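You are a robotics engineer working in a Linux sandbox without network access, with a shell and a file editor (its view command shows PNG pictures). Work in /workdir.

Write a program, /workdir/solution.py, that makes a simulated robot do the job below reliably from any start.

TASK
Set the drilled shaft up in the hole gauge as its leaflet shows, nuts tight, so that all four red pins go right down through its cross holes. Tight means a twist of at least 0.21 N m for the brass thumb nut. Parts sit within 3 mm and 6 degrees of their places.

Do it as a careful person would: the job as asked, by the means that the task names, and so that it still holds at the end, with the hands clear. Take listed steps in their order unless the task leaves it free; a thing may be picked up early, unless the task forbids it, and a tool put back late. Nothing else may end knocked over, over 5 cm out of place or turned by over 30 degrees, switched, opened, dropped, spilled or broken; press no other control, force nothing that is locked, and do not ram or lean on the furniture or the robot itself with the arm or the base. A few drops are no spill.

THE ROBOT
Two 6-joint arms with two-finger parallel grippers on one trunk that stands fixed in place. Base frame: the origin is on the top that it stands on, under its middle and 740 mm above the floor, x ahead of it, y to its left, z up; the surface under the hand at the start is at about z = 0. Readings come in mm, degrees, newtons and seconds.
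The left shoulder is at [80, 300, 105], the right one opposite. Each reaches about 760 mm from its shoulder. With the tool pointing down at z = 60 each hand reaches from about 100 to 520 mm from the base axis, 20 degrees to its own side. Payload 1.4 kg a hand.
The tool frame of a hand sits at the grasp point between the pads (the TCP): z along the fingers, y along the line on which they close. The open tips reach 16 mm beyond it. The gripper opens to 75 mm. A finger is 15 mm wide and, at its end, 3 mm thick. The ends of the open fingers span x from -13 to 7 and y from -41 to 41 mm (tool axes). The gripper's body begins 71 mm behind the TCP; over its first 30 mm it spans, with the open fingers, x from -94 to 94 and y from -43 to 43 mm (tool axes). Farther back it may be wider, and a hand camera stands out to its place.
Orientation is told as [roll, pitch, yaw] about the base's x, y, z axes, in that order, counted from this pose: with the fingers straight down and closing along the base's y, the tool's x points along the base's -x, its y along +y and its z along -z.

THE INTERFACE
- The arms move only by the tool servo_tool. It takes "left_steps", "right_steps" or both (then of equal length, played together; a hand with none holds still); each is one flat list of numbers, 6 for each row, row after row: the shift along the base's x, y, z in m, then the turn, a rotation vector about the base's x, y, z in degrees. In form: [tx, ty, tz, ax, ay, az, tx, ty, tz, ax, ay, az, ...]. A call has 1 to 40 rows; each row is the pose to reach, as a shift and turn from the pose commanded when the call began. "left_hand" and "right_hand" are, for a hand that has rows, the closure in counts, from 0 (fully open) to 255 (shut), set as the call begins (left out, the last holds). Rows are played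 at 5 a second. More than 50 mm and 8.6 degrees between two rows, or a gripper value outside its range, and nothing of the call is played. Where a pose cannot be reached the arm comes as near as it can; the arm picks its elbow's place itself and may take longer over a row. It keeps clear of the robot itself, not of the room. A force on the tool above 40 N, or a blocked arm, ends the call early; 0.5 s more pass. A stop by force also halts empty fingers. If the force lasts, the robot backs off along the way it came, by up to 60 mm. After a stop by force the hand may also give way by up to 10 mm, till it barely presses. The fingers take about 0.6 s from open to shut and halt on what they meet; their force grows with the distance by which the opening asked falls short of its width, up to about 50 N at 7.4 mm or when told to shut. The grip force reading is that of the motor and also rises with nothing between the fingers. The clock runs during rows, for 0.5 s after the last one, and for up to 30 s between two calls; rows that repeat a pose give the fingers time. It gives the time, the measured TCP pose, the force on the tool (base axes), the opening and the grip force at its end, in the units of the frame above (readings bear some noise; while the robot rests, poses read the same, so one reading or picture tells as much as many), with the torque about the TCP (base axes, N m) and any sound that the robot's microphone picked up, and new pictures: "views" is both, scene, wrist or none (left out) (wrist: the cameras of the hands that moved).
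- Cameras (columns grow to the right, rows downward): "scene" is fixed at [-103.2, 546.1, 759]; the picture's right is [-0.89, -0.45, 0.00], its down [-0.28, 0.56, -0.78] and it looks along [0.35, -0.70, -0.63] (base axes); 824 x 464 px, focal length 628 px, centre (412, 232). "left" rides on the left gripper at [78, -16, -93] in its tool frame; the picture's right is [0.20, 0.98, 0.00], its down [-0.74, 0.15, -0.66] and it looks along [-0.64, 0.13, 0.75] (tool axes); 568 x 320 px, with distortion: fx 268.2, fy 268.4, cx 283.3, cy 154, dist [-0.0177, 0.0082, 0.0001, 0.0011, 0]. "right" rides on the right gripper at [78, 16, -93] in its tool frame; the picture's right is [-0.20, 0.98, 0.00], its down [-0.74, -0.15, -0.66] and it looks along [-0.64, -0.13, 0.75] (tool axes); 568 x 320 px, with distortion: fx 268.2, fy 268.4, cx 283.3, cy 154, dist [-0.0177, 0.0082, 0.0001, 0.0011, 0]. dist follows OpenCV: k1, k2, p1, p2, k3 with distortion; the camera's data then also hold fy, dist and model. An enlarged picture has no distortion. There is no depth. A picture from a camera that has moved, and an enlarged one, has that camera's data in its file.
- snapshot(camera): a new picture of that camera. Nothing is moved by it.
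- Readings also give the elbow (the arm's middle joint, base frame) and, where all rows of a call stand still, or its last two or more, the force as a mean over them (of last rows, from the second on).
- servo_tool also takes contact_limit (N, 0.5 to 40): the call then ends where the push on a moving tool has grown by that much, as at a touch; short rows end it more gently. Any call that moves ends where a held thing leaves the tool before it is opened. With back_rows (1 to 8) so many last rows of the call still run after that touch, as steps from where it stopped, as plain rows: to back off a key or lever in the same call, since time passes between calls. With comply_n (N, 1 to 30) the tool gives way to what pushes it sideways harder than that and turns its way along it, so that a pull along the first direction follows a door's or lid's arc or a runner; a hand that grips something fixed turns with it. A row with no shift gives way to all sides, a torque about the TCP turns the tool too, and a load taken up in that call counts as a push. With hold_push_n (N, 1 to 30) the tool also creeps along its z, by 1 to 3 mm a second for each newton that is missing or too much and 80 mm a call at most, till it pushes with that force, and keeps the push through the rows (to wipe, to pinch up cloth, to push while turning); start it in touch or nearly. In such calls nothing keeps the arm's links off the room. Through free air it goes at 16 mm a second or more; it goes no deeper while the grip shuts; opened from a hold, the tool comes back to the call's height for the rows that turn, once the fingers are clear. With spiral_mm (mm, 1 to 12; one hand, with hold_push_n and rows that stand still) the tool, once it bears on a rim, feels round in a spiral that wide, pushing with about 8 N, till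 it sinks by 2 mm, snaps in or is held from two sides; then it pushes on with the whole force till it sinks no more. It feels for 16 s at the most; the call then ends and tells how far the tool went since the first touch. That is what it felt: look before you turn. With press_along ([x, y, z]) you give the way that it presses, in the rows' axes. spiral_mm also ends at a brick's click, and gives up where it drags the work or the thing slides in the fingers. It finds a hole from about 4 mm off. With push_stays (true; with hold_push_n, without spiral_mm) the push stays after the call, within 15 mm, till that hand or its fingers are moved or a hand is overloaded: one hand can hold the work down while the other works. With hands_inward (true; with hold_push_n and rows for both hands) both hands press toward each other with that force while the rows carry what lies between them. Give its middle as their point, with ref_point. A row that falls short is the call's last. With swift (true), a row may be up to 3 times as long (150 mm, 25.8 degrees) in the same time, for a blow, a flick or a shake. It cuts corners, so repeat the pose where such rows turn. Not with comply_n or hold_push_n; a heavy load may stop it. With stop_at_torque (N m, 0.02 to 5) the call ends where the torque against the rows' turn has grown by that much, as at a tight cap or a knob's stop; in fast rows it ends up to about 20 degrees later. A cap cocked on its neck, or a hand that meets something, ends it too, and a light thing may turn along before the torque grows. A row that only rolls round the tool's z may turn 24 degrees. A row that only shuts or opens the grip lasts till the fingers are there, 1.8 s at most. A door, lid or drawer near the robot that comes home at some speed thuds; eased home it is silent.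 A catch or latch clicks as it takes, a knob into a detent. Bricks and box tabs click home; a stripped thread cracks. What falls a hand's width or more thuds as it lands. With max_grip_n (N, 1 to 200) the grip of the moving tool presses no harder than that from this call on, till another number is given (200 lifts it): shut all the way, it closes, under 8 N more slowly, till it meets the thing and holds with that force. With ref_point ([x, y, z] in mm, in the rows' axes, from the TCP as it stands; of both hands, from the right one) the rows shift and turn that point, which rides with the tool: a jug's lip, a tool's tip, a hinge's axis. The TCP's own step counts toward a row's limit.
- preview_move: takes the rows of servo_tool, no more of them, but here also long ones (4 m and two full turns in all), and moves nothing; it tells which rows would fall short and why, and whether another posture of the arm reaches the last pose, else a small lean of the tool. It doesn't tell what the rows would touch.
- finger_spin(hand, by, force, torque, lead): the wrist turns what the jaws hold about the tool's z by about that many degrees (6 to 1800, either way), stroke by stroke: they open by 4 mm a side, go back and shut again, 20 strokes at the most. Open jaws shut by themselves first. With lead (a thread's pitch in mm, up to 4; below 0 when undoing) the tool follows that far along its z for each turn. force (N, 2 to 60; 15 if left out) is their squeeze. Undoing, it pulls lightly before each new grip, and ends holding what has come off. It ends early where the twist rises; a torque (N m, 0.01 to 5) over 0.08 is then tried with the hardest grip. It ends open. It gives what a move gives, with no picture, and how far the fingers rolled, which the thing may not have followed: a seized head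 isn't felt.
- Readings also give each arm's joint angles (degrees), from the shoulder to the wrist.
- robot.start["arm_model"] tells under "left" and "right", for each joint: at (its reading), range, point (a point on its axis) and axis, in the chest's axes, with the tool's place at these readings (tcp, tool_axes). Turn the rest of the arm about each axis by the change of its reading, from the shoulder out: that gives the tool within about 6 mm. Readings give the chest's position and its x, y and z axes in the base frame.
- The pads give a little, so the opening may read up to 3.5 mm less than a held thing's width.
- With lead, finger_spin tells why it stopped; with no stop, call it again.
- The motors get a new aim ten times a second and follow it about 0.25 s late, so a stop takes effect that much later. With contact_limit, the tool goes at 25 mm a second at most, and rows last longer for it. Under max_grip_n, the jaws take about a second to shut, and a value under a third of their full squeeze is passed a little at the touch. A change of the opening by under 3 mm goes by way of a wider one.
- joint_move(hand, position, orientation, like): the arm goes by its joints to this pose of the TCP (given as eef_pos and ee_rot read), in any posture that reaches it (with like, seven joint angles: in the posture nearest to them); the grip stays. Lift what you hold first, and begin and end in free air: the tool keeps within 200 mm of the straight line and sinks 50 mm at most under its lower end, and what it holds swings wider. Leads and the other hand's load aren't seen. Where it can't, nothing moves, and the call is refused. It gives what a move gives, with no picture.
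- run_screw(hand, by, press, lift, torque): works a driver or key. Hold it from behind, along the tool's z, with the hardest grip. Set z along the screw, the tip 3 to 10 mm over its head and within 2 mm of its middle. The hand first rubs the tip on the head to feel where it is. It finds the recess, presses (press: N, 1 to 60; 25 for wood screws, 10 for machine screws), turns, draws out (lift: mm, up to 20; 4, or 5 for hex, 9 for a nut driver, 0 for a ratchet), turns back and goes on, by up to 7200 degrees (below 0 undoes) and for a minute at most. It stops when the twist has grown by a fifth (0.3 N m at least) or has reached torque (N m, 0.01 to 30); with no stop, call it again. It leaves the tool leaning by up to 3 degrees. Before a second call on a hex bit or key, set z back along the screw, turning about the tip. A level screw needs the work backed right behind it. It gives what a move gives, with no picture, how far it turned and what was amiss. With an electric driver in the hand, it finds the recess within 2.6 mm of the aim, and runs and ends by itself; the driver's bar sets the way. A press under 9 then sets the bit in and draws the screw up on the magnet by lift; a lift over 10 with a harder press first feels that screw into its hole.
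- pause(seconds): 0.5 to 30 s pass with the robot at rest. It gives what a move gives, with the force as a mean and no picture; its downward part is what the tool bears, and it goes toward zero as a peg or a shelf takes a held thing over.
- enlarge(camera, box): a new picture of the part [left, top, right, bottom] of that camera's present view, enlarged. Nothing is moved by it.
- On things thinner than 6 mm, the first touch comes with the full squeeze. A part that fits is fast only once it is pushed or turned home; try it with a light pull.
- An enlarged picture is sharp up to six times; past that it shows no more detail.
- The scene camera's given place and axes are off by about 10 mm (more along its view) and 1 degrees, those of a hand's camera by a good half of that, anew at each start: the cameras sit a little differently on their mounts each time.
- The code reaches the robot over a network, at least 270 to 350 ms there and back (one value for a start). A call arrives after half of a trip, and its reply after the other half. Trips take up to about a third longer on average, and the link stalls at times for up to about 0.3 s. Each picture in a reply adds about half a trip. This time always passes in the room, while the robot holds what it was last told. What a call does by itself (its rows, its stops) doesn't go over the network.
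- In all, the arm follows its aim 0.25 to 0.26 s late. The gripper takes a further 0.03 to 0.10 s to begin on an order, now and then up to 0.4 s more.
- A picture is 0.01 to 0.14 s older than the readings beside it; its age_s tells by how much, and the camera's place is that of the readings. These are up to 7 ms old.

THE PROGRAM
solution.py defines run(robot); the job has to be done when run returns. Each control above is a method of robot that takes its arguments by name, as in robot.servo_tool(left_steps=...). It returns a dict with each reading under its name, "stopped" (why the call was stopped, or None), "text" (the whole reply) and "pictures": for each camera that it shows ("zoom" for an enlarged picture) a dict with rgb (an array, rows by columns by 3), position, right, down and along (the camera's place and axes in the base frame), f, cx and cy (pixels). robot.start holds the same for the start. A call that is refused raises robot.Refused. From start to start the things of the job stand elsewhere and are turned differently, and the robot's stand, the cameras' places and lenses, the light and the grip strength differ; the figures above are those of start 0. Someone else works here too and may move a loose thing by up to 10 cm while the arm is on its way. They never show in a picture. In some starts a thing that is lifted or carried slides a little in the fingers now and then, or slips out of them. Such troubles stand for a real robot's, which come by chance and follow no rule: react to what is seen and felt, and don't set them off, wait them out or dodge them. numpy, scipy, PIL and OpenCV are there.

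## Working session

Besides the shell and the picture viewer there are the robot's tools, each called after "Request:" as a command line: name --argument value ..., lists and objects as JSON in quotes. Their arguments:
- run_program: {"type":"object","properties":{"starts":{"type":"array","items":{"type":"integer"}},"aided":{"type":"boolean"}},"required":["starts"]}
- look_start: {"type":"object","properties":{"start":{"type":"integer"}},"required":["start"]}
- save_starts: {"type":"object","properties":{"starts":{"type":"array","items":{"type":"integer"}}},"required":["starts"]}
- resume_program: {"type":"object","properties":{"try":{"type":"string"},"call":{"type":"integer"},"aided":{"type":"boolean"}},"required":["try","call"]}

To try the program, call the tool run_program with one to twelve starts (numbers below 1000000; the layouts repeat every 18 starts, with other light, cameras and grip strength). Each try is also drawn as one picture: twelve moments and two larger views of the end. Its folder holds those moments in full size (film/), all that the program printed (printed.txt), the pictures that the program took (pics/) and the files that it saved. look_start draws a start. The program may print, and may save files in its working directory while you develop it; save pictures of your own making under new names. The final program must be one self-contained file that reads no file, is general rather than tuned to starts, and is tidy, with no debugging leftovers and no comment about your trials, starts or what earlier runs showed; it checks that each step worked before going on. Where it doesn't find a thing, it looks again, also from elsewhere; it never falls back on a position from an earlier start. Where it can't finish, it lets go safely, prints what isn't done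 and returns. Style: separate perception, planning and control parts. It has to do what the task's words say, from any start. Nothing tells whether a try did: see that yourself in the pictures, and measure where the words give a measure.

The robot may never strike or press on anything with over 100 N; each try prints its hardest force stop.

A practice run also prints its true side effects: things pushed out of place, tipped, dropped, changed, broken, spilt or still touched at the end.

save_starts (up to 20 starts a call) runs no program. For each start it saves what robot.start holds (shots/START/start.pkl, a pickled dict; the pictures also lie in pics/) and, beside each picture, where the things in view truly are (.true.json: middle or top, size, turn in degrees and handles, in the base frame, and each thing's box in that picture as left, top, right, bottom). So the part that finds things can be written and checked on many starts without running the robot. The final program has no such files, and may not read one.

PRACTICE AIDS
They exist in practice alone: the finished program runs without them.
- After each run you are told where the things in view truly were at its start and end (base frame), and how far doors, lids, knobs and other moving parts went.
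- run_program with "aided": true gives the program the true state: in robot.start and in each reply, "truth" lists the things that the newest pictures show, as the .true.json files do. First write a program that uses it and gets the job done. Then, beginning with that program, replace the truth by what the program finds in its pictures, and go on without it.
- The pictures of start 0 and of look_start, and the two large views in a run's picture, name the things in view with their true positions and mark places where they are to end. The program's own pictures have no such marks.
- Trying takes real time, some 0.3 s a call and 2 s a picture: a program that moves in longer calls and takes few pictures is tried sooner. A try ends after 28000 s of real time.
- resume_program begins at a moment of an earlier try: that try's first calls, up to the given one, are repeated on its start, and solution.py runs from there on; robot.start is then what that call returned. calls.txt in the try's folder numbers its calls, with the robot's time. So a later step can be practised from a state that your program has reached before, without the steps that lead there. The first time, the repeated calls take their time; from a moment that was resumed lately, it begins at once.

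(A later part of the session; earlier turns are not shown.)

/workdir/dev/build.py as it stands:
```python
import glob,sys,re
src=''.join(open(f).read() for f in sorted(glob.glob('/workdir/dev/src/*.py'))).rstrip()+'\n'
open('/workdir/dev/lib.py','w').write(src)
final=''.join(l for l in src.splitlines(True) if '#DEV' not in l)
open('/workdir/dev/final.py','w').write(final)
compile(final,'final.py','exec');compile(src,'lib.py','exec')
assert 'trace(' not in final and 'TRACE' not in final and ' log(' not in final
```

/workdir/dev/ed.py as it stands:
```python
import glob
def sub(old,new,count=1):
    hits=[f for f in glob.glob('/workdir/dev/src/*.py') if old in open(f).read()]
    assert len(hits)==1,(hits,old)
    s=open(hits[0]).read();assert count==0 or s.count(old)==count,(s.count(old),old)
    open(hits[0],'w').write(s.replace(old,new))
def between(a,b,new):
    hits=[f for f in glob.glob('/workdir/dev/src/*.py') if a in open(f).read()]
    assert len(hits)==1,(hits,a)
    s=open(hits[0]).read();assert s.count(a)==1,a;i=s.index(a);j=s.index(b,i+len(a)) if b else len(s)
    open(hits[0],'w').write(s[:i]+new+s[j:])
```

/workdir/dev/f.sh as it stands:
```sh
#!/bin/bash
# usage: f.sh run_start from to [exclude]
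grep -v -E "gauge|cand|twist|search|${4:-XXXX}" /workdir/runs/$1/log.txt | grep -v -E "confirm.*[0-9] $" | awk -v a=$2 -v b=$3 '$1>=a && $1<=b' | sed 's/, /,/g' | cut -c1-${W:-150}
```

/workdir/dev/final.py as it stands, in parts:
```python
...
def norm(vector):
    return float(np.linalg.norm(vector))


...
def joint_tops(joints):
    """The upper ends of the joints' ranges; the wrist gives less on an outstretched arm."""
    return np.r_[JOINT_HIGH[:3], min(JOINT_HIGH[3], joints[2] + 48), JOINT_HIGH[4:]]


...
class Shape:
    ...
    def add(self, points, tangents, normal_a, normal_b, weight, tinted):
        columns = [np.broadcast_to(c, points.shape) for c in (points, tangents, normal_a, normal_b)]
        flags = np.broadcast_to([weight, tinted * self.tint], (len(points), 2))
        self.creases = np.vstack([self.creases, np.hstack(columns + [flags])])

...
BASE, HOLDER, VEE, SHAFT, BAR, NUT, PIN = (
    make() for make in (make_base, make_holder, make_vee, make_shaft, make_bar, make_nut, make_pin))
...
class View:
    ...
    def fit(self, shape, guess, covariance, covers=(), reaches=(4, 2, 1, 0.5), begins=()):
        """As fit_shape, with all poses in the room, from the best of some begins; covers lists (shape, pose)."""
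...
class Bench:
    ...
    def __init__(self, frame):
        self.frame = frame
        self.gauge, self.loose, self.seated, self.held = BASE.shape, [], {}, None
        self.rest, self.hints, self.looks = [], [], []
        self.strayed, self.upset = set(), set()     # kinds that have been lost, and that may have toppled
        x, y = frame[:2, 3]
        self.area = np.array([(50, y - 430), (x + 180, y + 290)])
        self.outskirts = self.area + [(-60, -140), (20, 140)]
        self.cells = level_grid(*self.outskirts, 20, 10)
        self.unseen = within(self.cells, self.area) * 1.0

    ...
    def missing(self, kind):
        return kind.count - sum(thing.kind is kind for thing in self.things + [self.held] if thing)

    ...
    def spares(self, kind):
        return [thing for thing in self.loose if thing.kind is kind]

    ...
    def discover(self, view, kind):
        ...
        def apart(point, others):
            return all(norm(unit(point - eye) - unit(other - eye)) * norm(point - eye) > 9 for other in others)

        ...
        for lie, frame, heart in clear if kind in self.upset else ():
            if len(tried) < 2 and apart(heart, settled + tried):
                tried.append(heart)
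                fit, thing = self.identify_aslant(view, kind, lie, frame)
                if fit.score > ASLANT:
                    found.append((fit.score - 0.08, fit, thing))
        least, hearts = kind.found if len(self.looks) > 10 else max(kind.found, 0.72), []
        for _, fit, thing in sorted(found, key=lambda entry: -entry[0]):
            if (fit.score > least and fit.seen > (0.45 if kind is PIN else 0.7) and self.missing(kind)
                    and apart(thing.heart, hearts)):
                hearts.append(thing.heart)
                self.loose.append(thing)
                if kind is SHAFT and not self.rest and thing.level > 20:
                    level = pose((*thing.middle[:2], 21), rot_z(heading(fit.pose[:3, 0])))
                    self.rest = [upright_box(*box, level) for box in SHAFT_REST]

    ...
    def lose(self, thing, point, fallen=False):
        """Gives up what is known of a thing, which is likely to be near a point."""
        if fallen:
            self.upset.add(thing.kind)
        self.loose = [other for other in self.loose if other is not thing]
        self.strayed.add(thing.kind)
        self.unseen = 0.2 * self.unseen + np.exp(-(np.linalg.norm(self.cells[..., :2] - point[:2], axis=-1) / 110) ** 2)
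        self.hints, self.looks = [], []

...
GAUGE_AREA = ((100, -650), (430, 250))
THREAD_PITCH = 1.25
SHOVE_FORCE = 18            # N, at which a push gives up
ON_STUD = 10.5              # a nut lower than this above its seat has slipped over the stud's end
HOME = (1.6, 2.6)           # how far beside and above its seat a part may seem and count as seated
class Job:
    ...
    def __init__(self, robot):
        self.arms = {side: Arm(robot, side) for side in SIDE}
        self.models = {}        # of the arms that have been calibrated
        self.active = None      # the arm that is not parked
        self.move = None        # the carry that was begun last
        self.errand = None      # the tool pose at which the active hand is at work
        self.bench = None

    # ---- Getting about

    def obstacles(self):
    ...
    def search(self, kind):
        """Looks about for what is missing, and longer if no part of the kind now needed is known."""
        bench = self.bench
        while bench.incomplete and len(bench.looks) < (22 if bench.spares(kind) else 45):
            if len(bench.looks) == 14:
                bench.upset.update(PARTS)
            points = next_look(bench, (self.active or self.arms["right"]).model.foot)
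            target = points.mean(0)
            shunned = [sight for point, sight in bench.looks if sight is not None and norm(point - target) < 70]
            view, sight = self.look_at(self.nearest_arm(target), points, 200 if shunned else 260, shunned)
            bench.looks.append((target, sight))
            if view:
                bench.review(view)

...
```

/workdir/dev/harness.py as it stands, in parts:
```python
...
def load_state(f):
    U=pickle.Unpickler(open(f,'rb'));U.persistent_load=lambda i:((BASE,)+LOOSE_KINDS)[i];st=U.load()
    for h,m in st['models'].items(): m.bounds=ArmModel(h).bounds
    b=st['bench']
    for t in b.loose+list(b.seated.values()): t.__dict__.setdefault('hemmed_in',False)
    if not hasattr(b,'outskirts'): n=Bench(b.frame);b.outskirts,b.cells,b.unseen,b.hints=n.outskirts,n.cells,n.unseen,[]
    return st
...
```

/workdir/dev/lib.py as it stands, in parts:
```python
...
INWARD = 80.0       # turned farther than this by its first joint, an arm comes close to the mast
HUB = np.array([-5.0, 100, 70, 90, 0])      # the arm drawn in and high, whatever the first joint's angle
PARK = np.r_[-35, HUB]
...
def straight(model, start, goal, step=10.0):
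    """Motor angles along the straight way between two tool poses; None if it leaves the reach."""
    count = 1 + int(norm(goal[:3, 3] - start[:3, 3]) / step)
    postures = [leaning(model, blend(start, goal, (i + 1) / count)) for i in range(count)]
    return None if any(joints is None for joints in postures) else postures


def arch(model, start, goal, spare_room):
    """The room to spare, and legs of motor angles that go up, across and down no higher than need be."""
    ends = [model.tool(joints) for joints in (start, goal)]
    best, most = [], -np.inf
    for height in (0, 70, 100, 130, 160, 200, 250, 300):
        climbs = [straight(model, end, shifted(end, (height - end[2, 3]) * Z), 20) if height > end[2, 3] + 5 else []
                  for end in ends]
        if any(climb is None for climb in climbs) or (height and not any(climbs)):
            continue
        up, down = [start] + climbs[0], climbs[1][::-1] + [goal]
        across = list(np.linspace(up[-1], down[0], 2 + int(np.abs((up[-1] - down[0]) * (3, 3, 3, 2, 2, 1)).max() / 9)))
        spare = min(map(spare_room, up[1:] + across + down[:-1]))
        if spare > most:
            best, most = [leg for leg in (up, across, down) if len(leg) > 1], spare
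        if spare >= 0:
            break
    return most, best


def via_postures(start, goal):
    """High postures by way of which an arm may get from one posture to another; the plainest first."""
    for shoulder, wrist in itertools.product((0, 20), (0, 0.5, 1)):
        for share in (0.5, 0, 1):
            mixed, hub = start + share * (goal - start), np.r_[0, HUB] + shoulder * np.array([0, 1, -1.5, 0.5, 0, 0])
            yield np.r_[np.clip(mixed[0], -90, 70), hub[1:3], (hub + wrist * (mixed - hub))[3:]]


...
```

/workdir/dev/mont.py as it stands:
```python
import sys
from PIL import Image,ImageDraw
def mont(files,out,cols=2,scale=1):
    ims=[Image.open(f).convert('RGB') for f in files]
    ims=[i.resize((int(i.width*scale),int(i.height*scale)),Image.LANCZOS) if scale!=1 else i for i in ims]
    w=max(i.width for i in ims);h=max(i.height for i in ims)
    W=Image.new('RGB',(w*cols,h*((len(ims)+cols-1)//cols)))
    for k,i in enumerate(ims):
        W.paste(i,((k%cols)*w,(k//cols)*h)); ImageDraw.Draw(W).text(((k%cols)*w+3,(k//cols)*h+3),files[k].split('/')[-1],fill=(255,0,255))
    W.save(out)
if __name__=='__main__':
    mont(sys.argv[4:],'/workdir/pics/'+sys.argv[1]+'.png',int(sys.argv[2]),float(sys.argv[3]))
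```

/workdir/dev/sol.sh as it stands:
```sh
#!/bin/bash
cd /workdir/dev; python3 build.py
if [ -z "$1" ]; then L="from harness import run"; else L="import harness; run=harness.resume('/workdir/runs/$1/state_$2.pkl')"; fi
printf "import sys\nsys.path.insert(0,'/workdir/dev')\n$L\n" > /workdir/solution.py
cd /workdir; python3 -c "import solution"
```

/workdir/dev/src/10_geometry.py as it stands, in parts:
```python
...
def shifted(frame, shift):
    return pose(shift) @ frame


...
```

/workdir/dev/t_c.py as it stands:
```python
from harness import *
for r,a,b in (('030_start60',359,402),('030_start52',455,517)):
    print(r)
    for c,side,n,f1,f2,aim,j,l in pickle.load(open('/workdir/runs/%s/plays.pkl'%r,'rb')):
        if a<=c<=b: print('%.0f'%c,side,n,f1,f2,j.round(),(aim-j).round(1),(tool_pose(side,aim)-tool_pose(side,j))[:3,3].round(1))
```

```bash
cat /tmp/bash_jobs.1000/1f538248df6f/std* | sed 's/  */ /g; s/\. / /g' | cut -c1-200
```

```text
real	27m1.505s
user	26m47.532s
sys	0m0.712s

real	0m28.600s
user	0m28.345s
sys	0m0.135s
225
032_start74/state_582.pkl pin left [218 124 38.] [271 -44 123.] top 200 3 [ 45 1 123 63 73 -111.] [ 83 40 86 72 161 -72.] 31 13.0
032_start74/state_96.pkl vee block right [161 61 44.] [282 5 63.] top 300 3 [73 33 79 67 90 0.] [ 57 32 76 71 91 -35.] 19 14.0
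032_start76/state_490.pkl pin right [313 119 97.] [282 -99 127.] top 171 3 [48 49 43 84 74 95.] [ 25 6 102 73 75 85.] 21 12.0
032_start76/state_61.pkl vee block right [367 -49 44.] [281 1 63.] top 300 3 [ 45 33 79 66 89 -62.] [ 57 31 78 70 89 -33.] 19 14.0
032_start76/state_81.pkl vee block right [ 234 -248 45.] [ 282 -122 63.] top 300 3 [ 10 -8 131 57 90 25.] [ 45 11 107 62 89 -46.] 17 14.0
032_start77/state_71.pkl vee block right [ 148 -220 44.] [234 -71 63.] top 172 3 [ 16 -13 140 66 81 37.] [ 61 25 92 76 96 -28.] 17 14.0
032_start77/state_97.pkl vee block right [ 294 -384 45.] [235 50 63.] top 308 3 [-11 3 121 57 90 -59.] [ 66 37 69 73 89 -24.] 19 14.0
032_start78/state_108.pkl vee block right [ 274 -346 45.] [ 269 -119 63.] top 300 3 [-27 8 119 61 81 41.] [ 51 20 98 70 99 -39.] 17 14.0
032_start78/state_69.pkl vee block right [ 376 -333 44.] [269 1 63.] top 300 3 [-12 18 102 56 91 56.] [ 58 30 79 67 90 -33.] 19 14.0
032_start78/state_94.pkl vee block right [ 224 -252 45.] [ 269 -119 63.] top 300 3 [ 4 3 124 63 84 22.] [ 51 20 98 70 99 -39.] 17 14.0
032_start80/state_110.pkl vee block right [ 69 -492 42.] [ 287 -423 63.] top 300 3 [-89 -6 128 58 91 16.] [-36 4 114 62 89 53.] 17 14.0
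032_start80/state_435.pkl pin right [ 144 -145 38.] [ 277 -405 124.] top 200 3 [ 73 -25 144 53 114 68.] [-69 -23 153 39 28 102.] 31 13.0
032_start80/state_64.pkl vee block right [ 190 -322 44.] [ 287 -423 63.] top 206 3 [ 5 -22 141 63 88 -50.] [-36 4 114 62 89 53.] 17 14.0
032_start92/state_475.pkl pin left [348 212 39.] [150 19 38.] top 250 3 [ 25 18 103 59 114 43.] [ 72 6 117 43 87 -21.] 7 6.0
032_start92/state_516.pkl pin left [216 123 37.] [272 -92 123.] top 200 3 [ 45 1 123 64 73 -111.] [ 84 31 100 30 161 -111.] 29 13.0
032_start92/state_92.pkl vee block right [160 61 44.] [282 6 63.] top 300 3 [73 33 78 68 90 0.] [ 57 32 76 71 91 -35.] 19 14.0
033_start102/state_489.pkl pin left [341 238 98.] [277 -23 127.] top 202 3 [13 13 95 69 90 -2.] [ 59 37 54 86 90 -31.] 21 12.0
033_start102/state_65.pkl vee block left [177 -51 43.] [277 -70 63.] top 300 3 [68 31 82 64 90 33.] [ 62 47 51 79 90 -28.] 17 14.0
033_start102/state_88.pkl vee block right [ 166 -183 42.] [277 49 63.] top 322 3 [ 37 -16 137 57 90 45.] [ 61 42 60 75 89 -30.] 19 14.0
033_start103/state_136.pkl vee block right [ 269 -492 36.] [ 299 -125 62.] top 207 3 [-59 5 124 54 46 -90.] [ 6 3 138 38 44 98.] 13 11.0
033_start103/state_72.pkl vee block right [105 -26 44.] [299 -0 63.] top 301 3 [ 77 13 108 62 88 17.] [ 54 34 74 75 88 -36.] 0 12.0
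033_start103/state_96.pkl vee block right [ 166 -151 42.] [ 299 -123 63.] top 306 3 [ 60 -8 132 60 89 -31.] [ 42 14 104 66 88 -49.] 17 14.0
033_start104/state_442.pkl pin left [323 128 98.] [291 -50 127.] top 203 3 [33 15 94 69 88 6.] [52 37 53 85 88 55.] 21 12.0
033_start104/state_63.pkl vee block right [ 291 -251 44.] [293 -4 63.] top 303 3 [ 4 2 122 59 89 51.] [ 55 33 76 73 88 -34.] 19 14.0
033_start104/state_83.pkl vee block right [ 227 -280 42.] [ 292 -127 63.] top 307 3 [ 14 -10 134 60 88 -31.] [ 42 12 105 65 88 -46.] 17 14.0
033_start105/state_149.pkl bar right [ 457 -376 35.] [276 -58 106.] top 200 3 [-20 40 73 69 81 63.] [ 55 27 76 83 95 -36.] 5 2.0
033_start105/state_461.pkl pin left [348 154 97.] [276 -95 126.] top 172 3 [ 27 7 102 53 92 6.] [ 61 40 48 76 82 -29.] 27 13.0
033_start105/state_66.pkl vee block right [ 164 -197 43.] [ 276 -120 63.] top 310 3 [ 52 -1 128 66 93 -16.] [ 50 21 97 72 98 -40.] 0 11.0
033_start105/state_88.pkl vee block right [ 259 -296 44.] [276 0 63.] top 313 3 [ 3 -3 125 56 89 -12.] [ 57 31 78 69 89 -34.] 19 14.0
033_start106/state_408.pkl pin right [147 4 39.] [ 298 -472 36.] top 250 3 [ 73 -4 130 24 89 3.] [ -44 12 112 64 60 -104.] 6 12.0
033_start106/state_454.pkl pin right [ 193 -546 37.] [ 272 -221 125.] top 200 3 [ -73 9 115 63 57 -103.] [ 64 -34 153 46 142 -107.] 29 13.0
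033_start106/state_479.pkl pin right [195 -74 37.] [ 275 -295 125.] top 200 3 [ 58 -20 145 21 88 2.] [ 49 -19 145 60 143 -81.] 27 13.0
033_start106/state_509.pkl pin right [285 2 98.] [ 282 -277 127.] top 171 3 [48 26 78 74 91 67.] [ 16 -8 111 76 89 -72.] 25 13.0
033_start106/state_70.pkl vee block right [ 119 -494 42.] [ 282 -204 63.] top 302 3 [-61 -8 131 57 91 -60.] [ 32 0 118 61 89 -56.] 19 14.0
033_start106/state_93.pkl vee block right [ 253 -485 44.] [ 282 -322 63.] top 300 3 [-45 11 110 58 90 9.] [-16 -6 125 61 89 76.] 17 14.0
033_start107/state_120.pkl vee block right [153 33 43.] [261 -1 63.] top 300 3 [ 77 26 87 61 90 -22.] [ 59 28 80 66 90 -30.] 19 14.0
033_start107/state_488.pkl pin left [342 207 99.] [262 -20 127.] top 250 3 [ 28 16 95 77 98 -93.] [40 22 82 76 72 99.] 27 13.0
033_start107/state_95.pkl vee block right [ 189 -286 44.] [ 262 -119 63.] top 210 3 [ 15 11 122 71 96 -7.] [ 56 30 89 80 107 -30.] 0 13.0
033_start108/state_392.pkl pin left [ 222 -129 39.] [ 148 -145 37.] top 250 3 [ 77 49 54 70 103 -18.] [74 43 63 69 88 75.] 23 14.0
033_start108/state_454.pkl pin right [ 144 -149 38.] [ 277 -407 124.] top 200 3 [ 72 -25 143 54 115 74.] [-69 -22 152 40 28 104.] 29 13.0
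033_start108/state_483.pkl pin right [ 51 -613 37.] [ 279 -319 125.] top 200 3 [-91 -10 137 17 88 2.] [ 42 -27 150 54 143 -93.] 27 13.0
033_start108/state_59.pkl vee block right [ 153 -594 43.] [ 287 -424 63.] top 300 3 [-65 14 107 59 89 -58.] [-36 4 114 62 89 57.] 17 14.0
033_start108/state_82.pkl vee block right [ 189 -249 43.] [ 286 -306 63.] top 205 3 [ 35 -22 141 62 88 -49.] [ 10 -7 125 62 89 -78.] 19 14.0
033_start109/state_423.pkl pin right [119 84 39.] [ 250 -121 124.] top 173 3 [ 86 26 89 58 116 86.] [ 82 -18 148 30 150 -109.] 31 13.0
033_start109/state_449.pkl pin right [127 3 37.] [ 250 -144 125.] top 200 3 [ 73 -10 136 12 79 -16.] [ 79 -10 136 53 143 -87.] 29 13.0
033_start109/state_73.pkl vee block right [ 222 -374 44.] [261 -49 63.] top 313 3 [-12 -14 134 54 90 -68.] [ 55 20 94 61 88 -39.] 19 14.0
033_start109/state_98.pkl vee block right [134 -68 43.] [ 260 -169 63.] top 300 3 [ 51 -2 127 51 74 76.] [ 46 11 110 65 99 -46.] 17 14.0
033_start110/state_471.pkl pin left [215 122 39.] [272 -45 123.] top 200 3 [ 45 1 123 64 72 -111.] [ 83 39 86 72 161 -73.] 31 13.0
033_start110/state_542.pkl pin right [ 268 -217 41.] [ 272 -483 38.] top 300 3 [ 12 -2 127 51 74 -18.] [-40 6 118 47 91 -11.] 12 15.0
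033_start110/state_60.pkl vee block right [ 189 -261 45.] [ 282 -116 63.] top 203 3 [ -2 -6 134 66 84 27.] [ 50 22 96 73 101 -41.] 0 11.0
033_start110/state_85.pkl vee block right [160 59 44.] [282 4 63.] top 300 3 [73 33 78 68 91 1.] [ 57 32 76 71 91 -35.] 19 14.0
033_start111/state_487.pkl pin left [359 181 98.] [293 -77 127.] top 300 3 [21 19 88 73 88 -1.] [ 53 34 60 86 88 113.] 23 13.0
033_start111/state_76.pkl vee block right [423 -67 42.] [294 -4 63.] top 301 3 [ 35 50 52 81 88 -26.] [ 55 33 76 74 88 -32.] 19 14.0
033_start112/state_100.pkl vee block right [ 234 -248 44.] [ 283 -123 63.] top 300 3 [ 11 -8 131 57 91 25.] [ 44 11 107 62 89 -47.] 17 14.0
033_start112/state_422.pkl pin left [366 155 97.] [284 -72 127.] top 200 3 [ 38 20 91 75 104 -81.] [ 47 30 70 78 76 107.] 23 11.0
033_start112/state_451.pkl pin right [360 111 98.] [ 284 -100 127.] top 171 3 [ 44 52 39 84 74 104.] [ 25 6 102 73 74 84.] 21 12.0
033_start112/state_78.pkl vee block right [369 -49 43.] [283 -1 63.] top 300 3 [ 44 34 78 67 89 -63.] [ 57 31 78 70 89 -34.] 19 14.0
033_start78/state_103.pkl vee block right [ 270 -483 45.] [269 1 63.] top 301 3 [-49 6 116 53 92 72.] [ 58 30 79 67 90 -33.] 19 14.0
033_start78/state_124.pkl vee block right [ 225 -253 44.] [ 269 -119 63.] top 300 3 [ 4 4 124 63 85 22.] [ 51 20 98 70 99 -39.] 17 14.0
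033_start78/state_423.pkl pin right [306 82 40.] [ 346 -263 38.] top 255 3 [51 33 81 44 85 42.] [ 7 8 115 44 92 6.] 23 4.0
033_start78/state_72.pkl vee block right [ 376 -333 44.] [269 1 63.] top 300 3 [-12 18 102 56 91 56.] [ 58 30 79 67 90 -33.] 19 14.0
('vee block', True) 41 top [ 70 210 300 301 308 322.] end 63.0 len 625.0
('shaft', True) 20 top [ 75 100 123 130 142 160.] end 80.0 len 290.0
('bar', True) 21 top [106 130 131 131 131 200.] end 106.0 len 325.0
('thumb nut', True) 38 top [109 109 112 130 132 133.] end 109.0 len 292.0
('pin', False) 34 top [ 48 74 126 135 250 300.] end 37.0 len 427.0
('pin', True) 69 top [129 160 162 171 200 300.] end 125.0 len 361.0
('vee block', False) 2 top [100 109 117 126 131 134.] end 38.0 len 469.0
```

```bash
cd /workdir/dev; cat > tmp_ed.py <<'E'
from ed import *
between('''    best, most = [], -np.inf
    for height in (0, 70''','''def via_postures''','''    best, most, merit = [], -np.inf, -np.inf
    for height in (0, 70, 85, 100, 115, 130, 145, 160, 200, 250, 300):
        if merit >= -CLIMB_COST * height:
            break
        climbs = [straight(model, end, shifted(end, (height - end[2, 3]) * Z), 20) if height > end[2, 3] + 5 else []
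                  for end in ends]
        if any(climb is None for climb in climbs) or (height and not any(climbs)):
            continue
        up, down = [start] + climbs[0], climbs[1][::-1] + [goal]
        across = list(np.linspace(up[-1], down[0], 2 + int(np.abs((up[-1] - down[0]) * (3, 3, 3, 2, 2, 1)).max() / 9)))
        spare = min(0, *map(spare_room, up[1:] + across + down[:-1]))
        if spare - CLIMB_COST * height > merit:
            best, most, merit = [leg for leg in (up, across, down) if len(leg) > 1], spare, spare - CLIMB_COST * height
    return most, best


''')
sub('''HUB = np.array''','''CLIMB_COST = 0.03   # the clearance that a way must gain for each millimetre that it goes higher
HUB = np.array''')
E
python3 tmp_ed.py; python3 build.py; cat >> t_h2.py <<'E'
E
sed -i 's/>170: print/>215: print/' t_h2.py; time python3 t_h2.py | sed 's/  */ /g; s/\. / /g'
```

```text
('vee block', True) 41 top [ 70 99 121 131 134 167.] end 63.0 len 325.0
('shaft', True) 20 top [ 75 86 100 100 115 130.] end 80.0 len 248.0
('bar', True) 21 top [106 115 116 116 116 200.] end 106.0 len 300.0
('thumb nut', True) 38 top [109 109 109 114 118 118.] end 109.0 len 276.0
('pin', False) 34 top [ 36 70 90 117 131 139.] end 37.0 len 353.0
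('pin', True) 69 top [128 146 160 167 200 200.] end 125.0 len 345.0
('vee block', False) 2 top [ 85 97 110 122 129 134.] end 38.0 len 454.0
real	0m26.466s
user	0m26.349s
sys	0m0.048s
```

```bash
cd /workdir/runs; for d in 03[023]_*; do echo -n "$d:$(grep -c ' search ' $d/log.txt) "; done; echo; grep -E "cand thumb nut s0\.(7[2-9]|[89])" 033_start103/log.txt | awk '$1>640' | cut -c1-100 | head -30; grep -E "confirm thumb nut" 033_start103/log.txt | awk '$1>1130' | cut -c1-100 | head -30; grep -B8 TROUBLE 033_start109/log.txt | cut -c1-150
```

```text
030_start52:34 030_start56:14 030_start57:23 030_start58:20 030_start59:15 030_start60:49 032_start74:40 032_start76:8 032_start77:10 032_start78:13 032_start80:25 032_start92:7 033_start102:13 033_start103:492 033_start104:12 033_start105:14 033_start106:11 033_start107:17 033_start108:8 033_start109:14 033_start110:7 033_start111:12 033_start112:13 033_start78:11 
 830     cand thumb nut s0.72 v0.76 [378.3, 150.4, 51.9] -2 #362
1223     cand thumb nut s0.73 v1.00 [271.2, -89.1, 56.5] -2 #492
1223     cand thumb nut s0.81 v0.89 [269.7, -103.8, 57.9] -2 #493
1386     cand thumb nut s0.72 v0.85 [501.2, 202.8, 20.0] -2 #641
1767     cand thumb nut s0.79 v1.00 [391.1, 154.8, 51.9] 0.57 #1090
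2109     cand thumb nut s0.72 v1.00 [391.2, 158.0, 52.1] 0.42 #1411
2156     cand thumb nut s0.72 v1.00 [503.0, 299.0, 10.3] -2 #1463
2658     cand thumb nut s0.79 v1.00 [498.5, 320.8, 14.7] -2 #1972
2849     cand thumb nut s0.77 v0.99 [390.0, 154.8, 51.8] 0.57 #2192
2961     cand thumb nut s0.75 v1.00 [501.5, 90.0, 24.3] -2 #2368
3124     cand thumb nut s0.91 v0.44 [363.2, -79.1, 2.7] -2 #2579
3366     cand thumb nut s0.79 v1.00 [498.7, 320.9, 13.0] -2 #2742
3490     cand thumb nut s0.79 v0.88 [507.7, -167.8, 17.9] -2 #2912
3786     cand thumb nut s0.73 v0.98 [388.6, 154.8, 51.5] 0.59 #3185
3845     cand thumb nut s0.72 v1.00 [392.2, 156.6, 51.1] 0.39 #3263
4053     cand thumb nut s0.72 v1.00 [488.7, -189.9, 2.6] -2 #3505
4404     cand thumb nut s0.78 v1.00 [498.7, 320.6, 14.3] -2 #3841
4425     cand thumb nut s0.75 v1.00 [390.2, 154.8, 51.9] 0.57 #3871
4519     cand thumb nut s0.78 v1.00 [497.9, 320.9, 12.5] -2 #4011
4935     cand thumb nut s0.78 v1.00 [498.9, 321.0, 14.2] -2 #4442
5678     cand thumb nut s0.72 v1.00 [501.2, -191.5, 23.3] -2 #5230
1238     confirm thumb nut s0.29 v0.87 [266.3, -112.6, 57.5] 164.9 #495
1795     confirm thumb nut s0.21 v1.00 [396.4, 150.9, 51.0] 179.2 #1107
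2134     confirm thumb nut s0.15 v0.98 [390.6, 162.0, 52.3] 173.7 #1420
2874     confirm thumb nut s0.14 v0.98 [385.7, 154.9, 50.7] 167.0 #2209
3812     confirm thumb nut s0.13 v1.00 [395.5, 152.4, 51.0] 171.4 #3203
3873     confirm thumb nut s0.32 v1.00 [399.2, 156.7, 52.7] 164.2 #3267
4448     confirm thumb nut s0.22 v1.00 [385.4, 155.6, 50.5] 173.4 #3889
 350   sight vee block 1 [[0.2, 0.1, 0.8], [0.2, 0.1, 0.9]] cmd [0.1, -0.1, -3.2] F [0.0, 1.0, 0.1] w 46.0
 358     gauge  s0.91 v0.55  [0.4, -0.8, 0.5, 0.3, -0.2, 0.1] #80
 358     check vee block s0.97 v1.00  [0.4, 0.2] #81
 358 MOVE call 123 real 339 shaft right c30 from [395.   4.  21.] tilt 0>0 open 30>30 w10 short 0
 363     confirm shaft s0.94 v0.72 [397.6, 7.5, 23.0] 169.1 #82
 372     at grip shaft s0.95 v0.70  [13.4, 8.9, 5.5] #83
 375     at grip shaft s0.96 v0.70  [14.2, 8.3, 3.4] #84
 378     at grip shaft s0.92 v0.69  [17.5, 9.2, 5.2] #85
 378 TROUBLE the fingers do not get round the shaft
```

```bash
cd /workdir/dev; sed -i "s/for r,a,b in .*/for r,a,b in [(sys.argv[1],float(sys.argv[2]),float(sys.argv[3]))]:/" t_c.py; python3 t_c.py 033_start109 355 412; W=150 ./f.sh 033_start109 378 420; ls ../runs/033_start109/ov | head -3; python3 mont.py a 2 0.6 ../runs/033_start109/ov/08[2356].jpg
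```

```text
033_start109
358 right 10 glide draw_away [ 48.  10. 105.  70. 100. -45.] [ 0.1  0.1 -0.3 -0.3 -0.6  0. ] [ 0.2  3.3 -0.4]
363 right 9 follow dropping [ 44.  51.  37.  78.  90. -29.] [-0.3  0.7  0.8  2.  -1.   0.4] [ -8.8  -7.4 -10.2]
368 right 14 glide settle [ 44.  56.  34.  78.  89. -29.] [ 0.  -0.6  2.   1.8 -0.6  0.1] [-11.2  -7.9  -3.9]
372 right 15 glide pick [ 44.  58.  34.  77.  89. -29.] [ 0.1  0.1  1.3  2.5 -0.5  0.1] [-12.2  -9.   -6.7]
375 right 8 glide pick [ 44.  58.  34.  77.  89. -28.] [-0.1  0.7  0.6  3.3 -0.6 -0. ] [-12.3 -11.3  -8. ]
378 right 8 glide pick [ 44.  59.  33.  77.  89. -28.] [-0.   0.   2.   3.2 -0.5 -0.1] [-15.7 -13.2  -9. ]
380 right 3 grip recover [ 44.  59.  33.  77.  89. -28.] [ 0.  -0.2  2.3  3.2 -0.5 -0.1] [-16.5 -13.7  -8.4]
383 right 10 glide draw_away [ 44.  53.  36.  78.  89. -28.] [ 0.  -0.6 -0.1  1.8 -0.6 -0.2] [-6.2 -3.6  4.9]
 378     at grip shaft s0.92 v0.69  [17.5,9.2,5.2] #85
 378 TROUBLE the fingers do not get round the shaft
 383 MOVE call 134 real 398 shaft left c42 from [397.   9.  21.] tilt -16>-15 open 30>30 w10 short 0
001.jpg
002.jpg
003.jpg
```

View /workdir/pics/a.png

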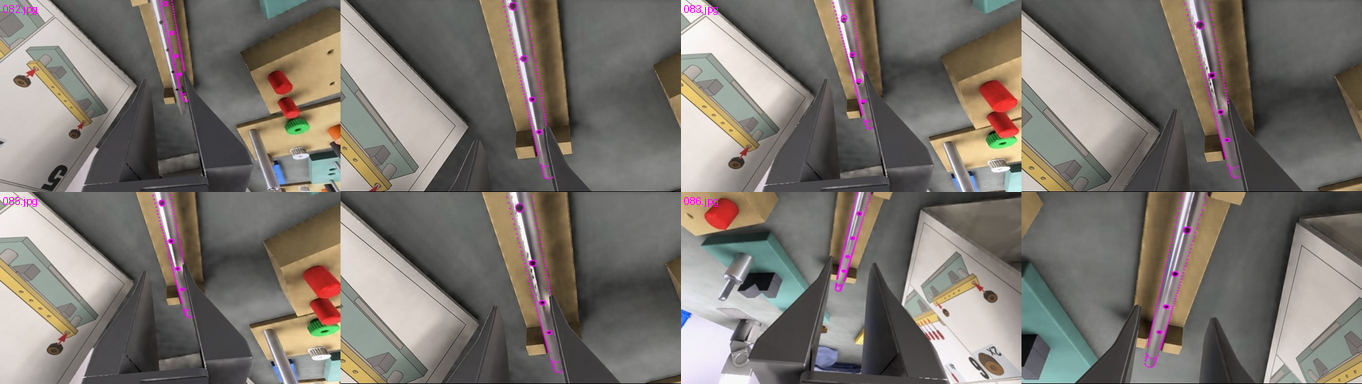

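```bash
cd /workdir/dev; cat > t_j.py <<'E'
from harness import *
import glob
D=[]
for f in sorted(glob.glob('/workdir/runs/0[23]*/plays.pkl')):
    for p in pickle.load(open(f,'rb')):
        c,side,n,f1,f2,aim,j=p[:7]
        if aim[2]<50 and aim[3]>aim[2]+30 and f2 in('settle','pick','draw_away'): D.append((f[14:-10],side,f2,aim,j))
print(len(D))
import collections
G=collections.defaultdict(list)
for d in D: G[int(d[3][2]//4*4),int((d[3][3]-d[3][2])//3*3)].append(d[3][3]-d[4][3])
for k in sorted(G): print(k,len(G[k]),np.percentile(G[k],[50,90,100]).round(1))
for d in D:
    if d[3][3]-d[4][3]>1.2: print(d[:3],d[3].round(),(d[3]-d[4]).round(1))
E
python3 t_j.py | sed 's/  */ /g; s/\. / /g'; grep -n "servo_tool" ../runs/033_start109/calls.txt | sed -n 1,2p | cut -c1-200; sed -n 123,134p ../runs/033_start109/calls.txt | cut -c1-260
```

```text
98
(24, 54) 1 [11.5 11.5 11.5]
(28, 54) 1 [11.5 11.5 11.5]
(32, 42) 4 [2.8 3.2 3.2]
(32, 45) 3 [3.7 3.9 4 ]
(32, 48) 1 [4.5 4.5 4.5]
(36, 42) 6 [1.4 1.8 1.8]
(36, 45) 1 [4.4 4.4 4.4]
(40, 30) 1 [-0.5 -0.5 -0.5]
(40, 33) 2 [0.3 0.4 0.4]
(40, 36) 1 [0.7 0.7 0.7]
(40, 42) 10 [0.6 1.2 1.6]
(44, 30) 5 [-0.7 -0.6 -0.5]
(44, 33) 6 [-0.5 -0.1 -0.1]
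(44, 36) 18 [0.1 0.3 0.5]
(44, 39) 10 [0.3 0.9 1.3]
(48, 30) 4 [0.3 0.8 1 ]
(48, 33) 14 [-0.1 0.4 0.6]
(48, 36) 10 [0.1 0.2 0.2]
('020_start42', 'right', 'draw_away') [58 48 42 86 89 96.] [-0.1 -0.2 0.2 1.2 -0.1 0 ]
('020_start51', 'left', 'settle') [ 64 50 44 86 93 -29.] [ 0.3 0.7 -1 1.3 -1.1 -0.3]
('022_start37', 'right', 'settle') [ 44 59 28 85 88 -29.] [ 0.1 -0.2 1.5 11.5 -0.7 0.2]
('022_start37', 'right', 'pick') [ 44 60 33 81 88 -29.] [ 0.1 -0.6 1.2 4.5 -1.1 0 ]
('022_start37', 'right', 'draw_away') [ 43 56 29 84 88 -29.] [-0 -0.9 2.8 11.5 -0.7 0 ]
('022_start37', 'right', 'draw_away') [ 53 49 39 85 88 101.] [-0 0 0.1 4.4 -0 -0.1]
('027_start55', 'right', 'settle') [ 44 57 35 81 89 -29.] [ 0.3 -0.2 1.2 3.7 0.4 0.4]
('027_start55', 'right', 'pick') [ 44 59 37 79 89 -29.] [ 0.2 -0.9 1.6 1.6 0.5 0.3]
('027_start55', 'right', 'pick') [ 44 60 34 80 89 -29.] [ 0.3 -0.7 2.4 4 0.5 0.4]
('027_start55', 'right', 'pick') [ 44 59 36 78 88 -29.] [ 0.2 -1.3 1.4 1.3 0.3 0.4]
('027_start55', 'right', 'draw_away') [ 44 54 35 80 88 -29.] [ 0.1 -0.5 2 3.1 0.4 0.3]
('027_start55', 'left', 'pick') [ 38 57 40 85 70 -75.] [-0.1 0 -0.1 1.3 -0.2 -0.2]
('027_start55', 'left', 'pick') [ 37 57 40 85 70 -75.] [-0.1 -0.2 0.6 1.6 -0.2 0.2]
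('033_start109', 'right', 'settle') [ 44 55 36 80 89 -29.] [ 0 -0.6 2 1.8 -0.6 0.1]
('033_start109', 'right', 'pick') [ 44 58 36 79 89 -29.] [ 0.1 0.1 1.3 2.5 -0.5 0.1]
('033_start109', 'right', 'pick') [ 44 59 35 80 89 -29.] [-0.1 0.7 0.6 3.3 -0.6 -0 ]
('033_start109', 'right', 'pick') [ 44 59 35 80 89 -29.] [-0 0 2 3.2 -0.5 -0.1]
('033_start109', 'right', 'draw_away') [ 44 53 36 80 89 -29.] [ 0 -0.6 -0.1 1.8 -0.6 -0.2]
1:1 2.0 s servo_tool
2:2 4.7 s servo_tool
123 358.4 s enlarge
124 363.1 s servo_tool
125 363.6 s enlarge
126 367.8 s servo_tool
127 371.6 s servo_tool
128 372.1 s enlarge
129 374.8 s servo_tool
130 375.4 s enlarge
131 378.1 s servo_tool
132 378.6 s enlarge
133 380.5 s servo_tool
134 383.4 s servo_tool
```

```bash
cd /workdir/dev; cat > tmp_ed.py <<'E'
from ed import *
sub("joints[2] + 48)","joints[2] + 44)")
sub('''        self.strayed, self.upset = set(), set()     # kinds that have been lost, and that may have toppled
''','''        self.strayed, self.upset = set(), set()     # kinds that have been lost, and that may have toppled
        self.phantoms = []                          # things that a closer look did not bear out
''')
sub('''            if (fit.score > least and fit.seen > (0.45 if kind is PIN else 0.7) and self.missing(kind)
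                    and apart(thing.heart, hearts)):
''','''            refuted = sum(other.kind is kind and norm(other.heart - thing.heart) < 15 for other in self.phantoms)
            if (fit.score > least + 0.04 * min(refuted, 3) and fit.seen > (0.45 if kind is PIN else 0.7)
                    and self.missing(kind) and apart(thing.heart, hearts)):
''')
sub('''            self.upset.add(thing.kind)
        self.loose =''','''            self.upset.add(thing.kind)
        else:
            self.phantoms.append(thing)
        self.loose =''')
sub('''        self.bench = None

''','''        self.bench = None
        self.looks_left = MOST_LOOKS

''')
sub('''THREAD_PITCH = 1.25
''','''THREAD_PITCH = 1.25
MOST_LOOKS = 300            # for missing parts, in the whole job
''')
sub('''        while bench.incomplete and len(bench.looks) < (22 if bench.spares(kind) else 45):
''','''        while bench.incomplete and self.looks_left and len(bench.looks) < (22 if bench.spares(kind) else 45):
            self.looks_left -= 1
''')
E
python3 tmp_ed.py; python3 - <<'E'
s=open('/workdir/dev/harness.py').read()
s=s.replace("    b=st['bench']\n","    b=st['bench'];b.__dict__.setdefault('phantoms',[]);st.setdefault('looks_left',300)\n")
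open('/workdir/dev/harness.py','w').write(s)
E
./sol.sh; awk 'length>120{print FILENAME":"FNR": "$0}' final.py
```

```text
(no output)
```

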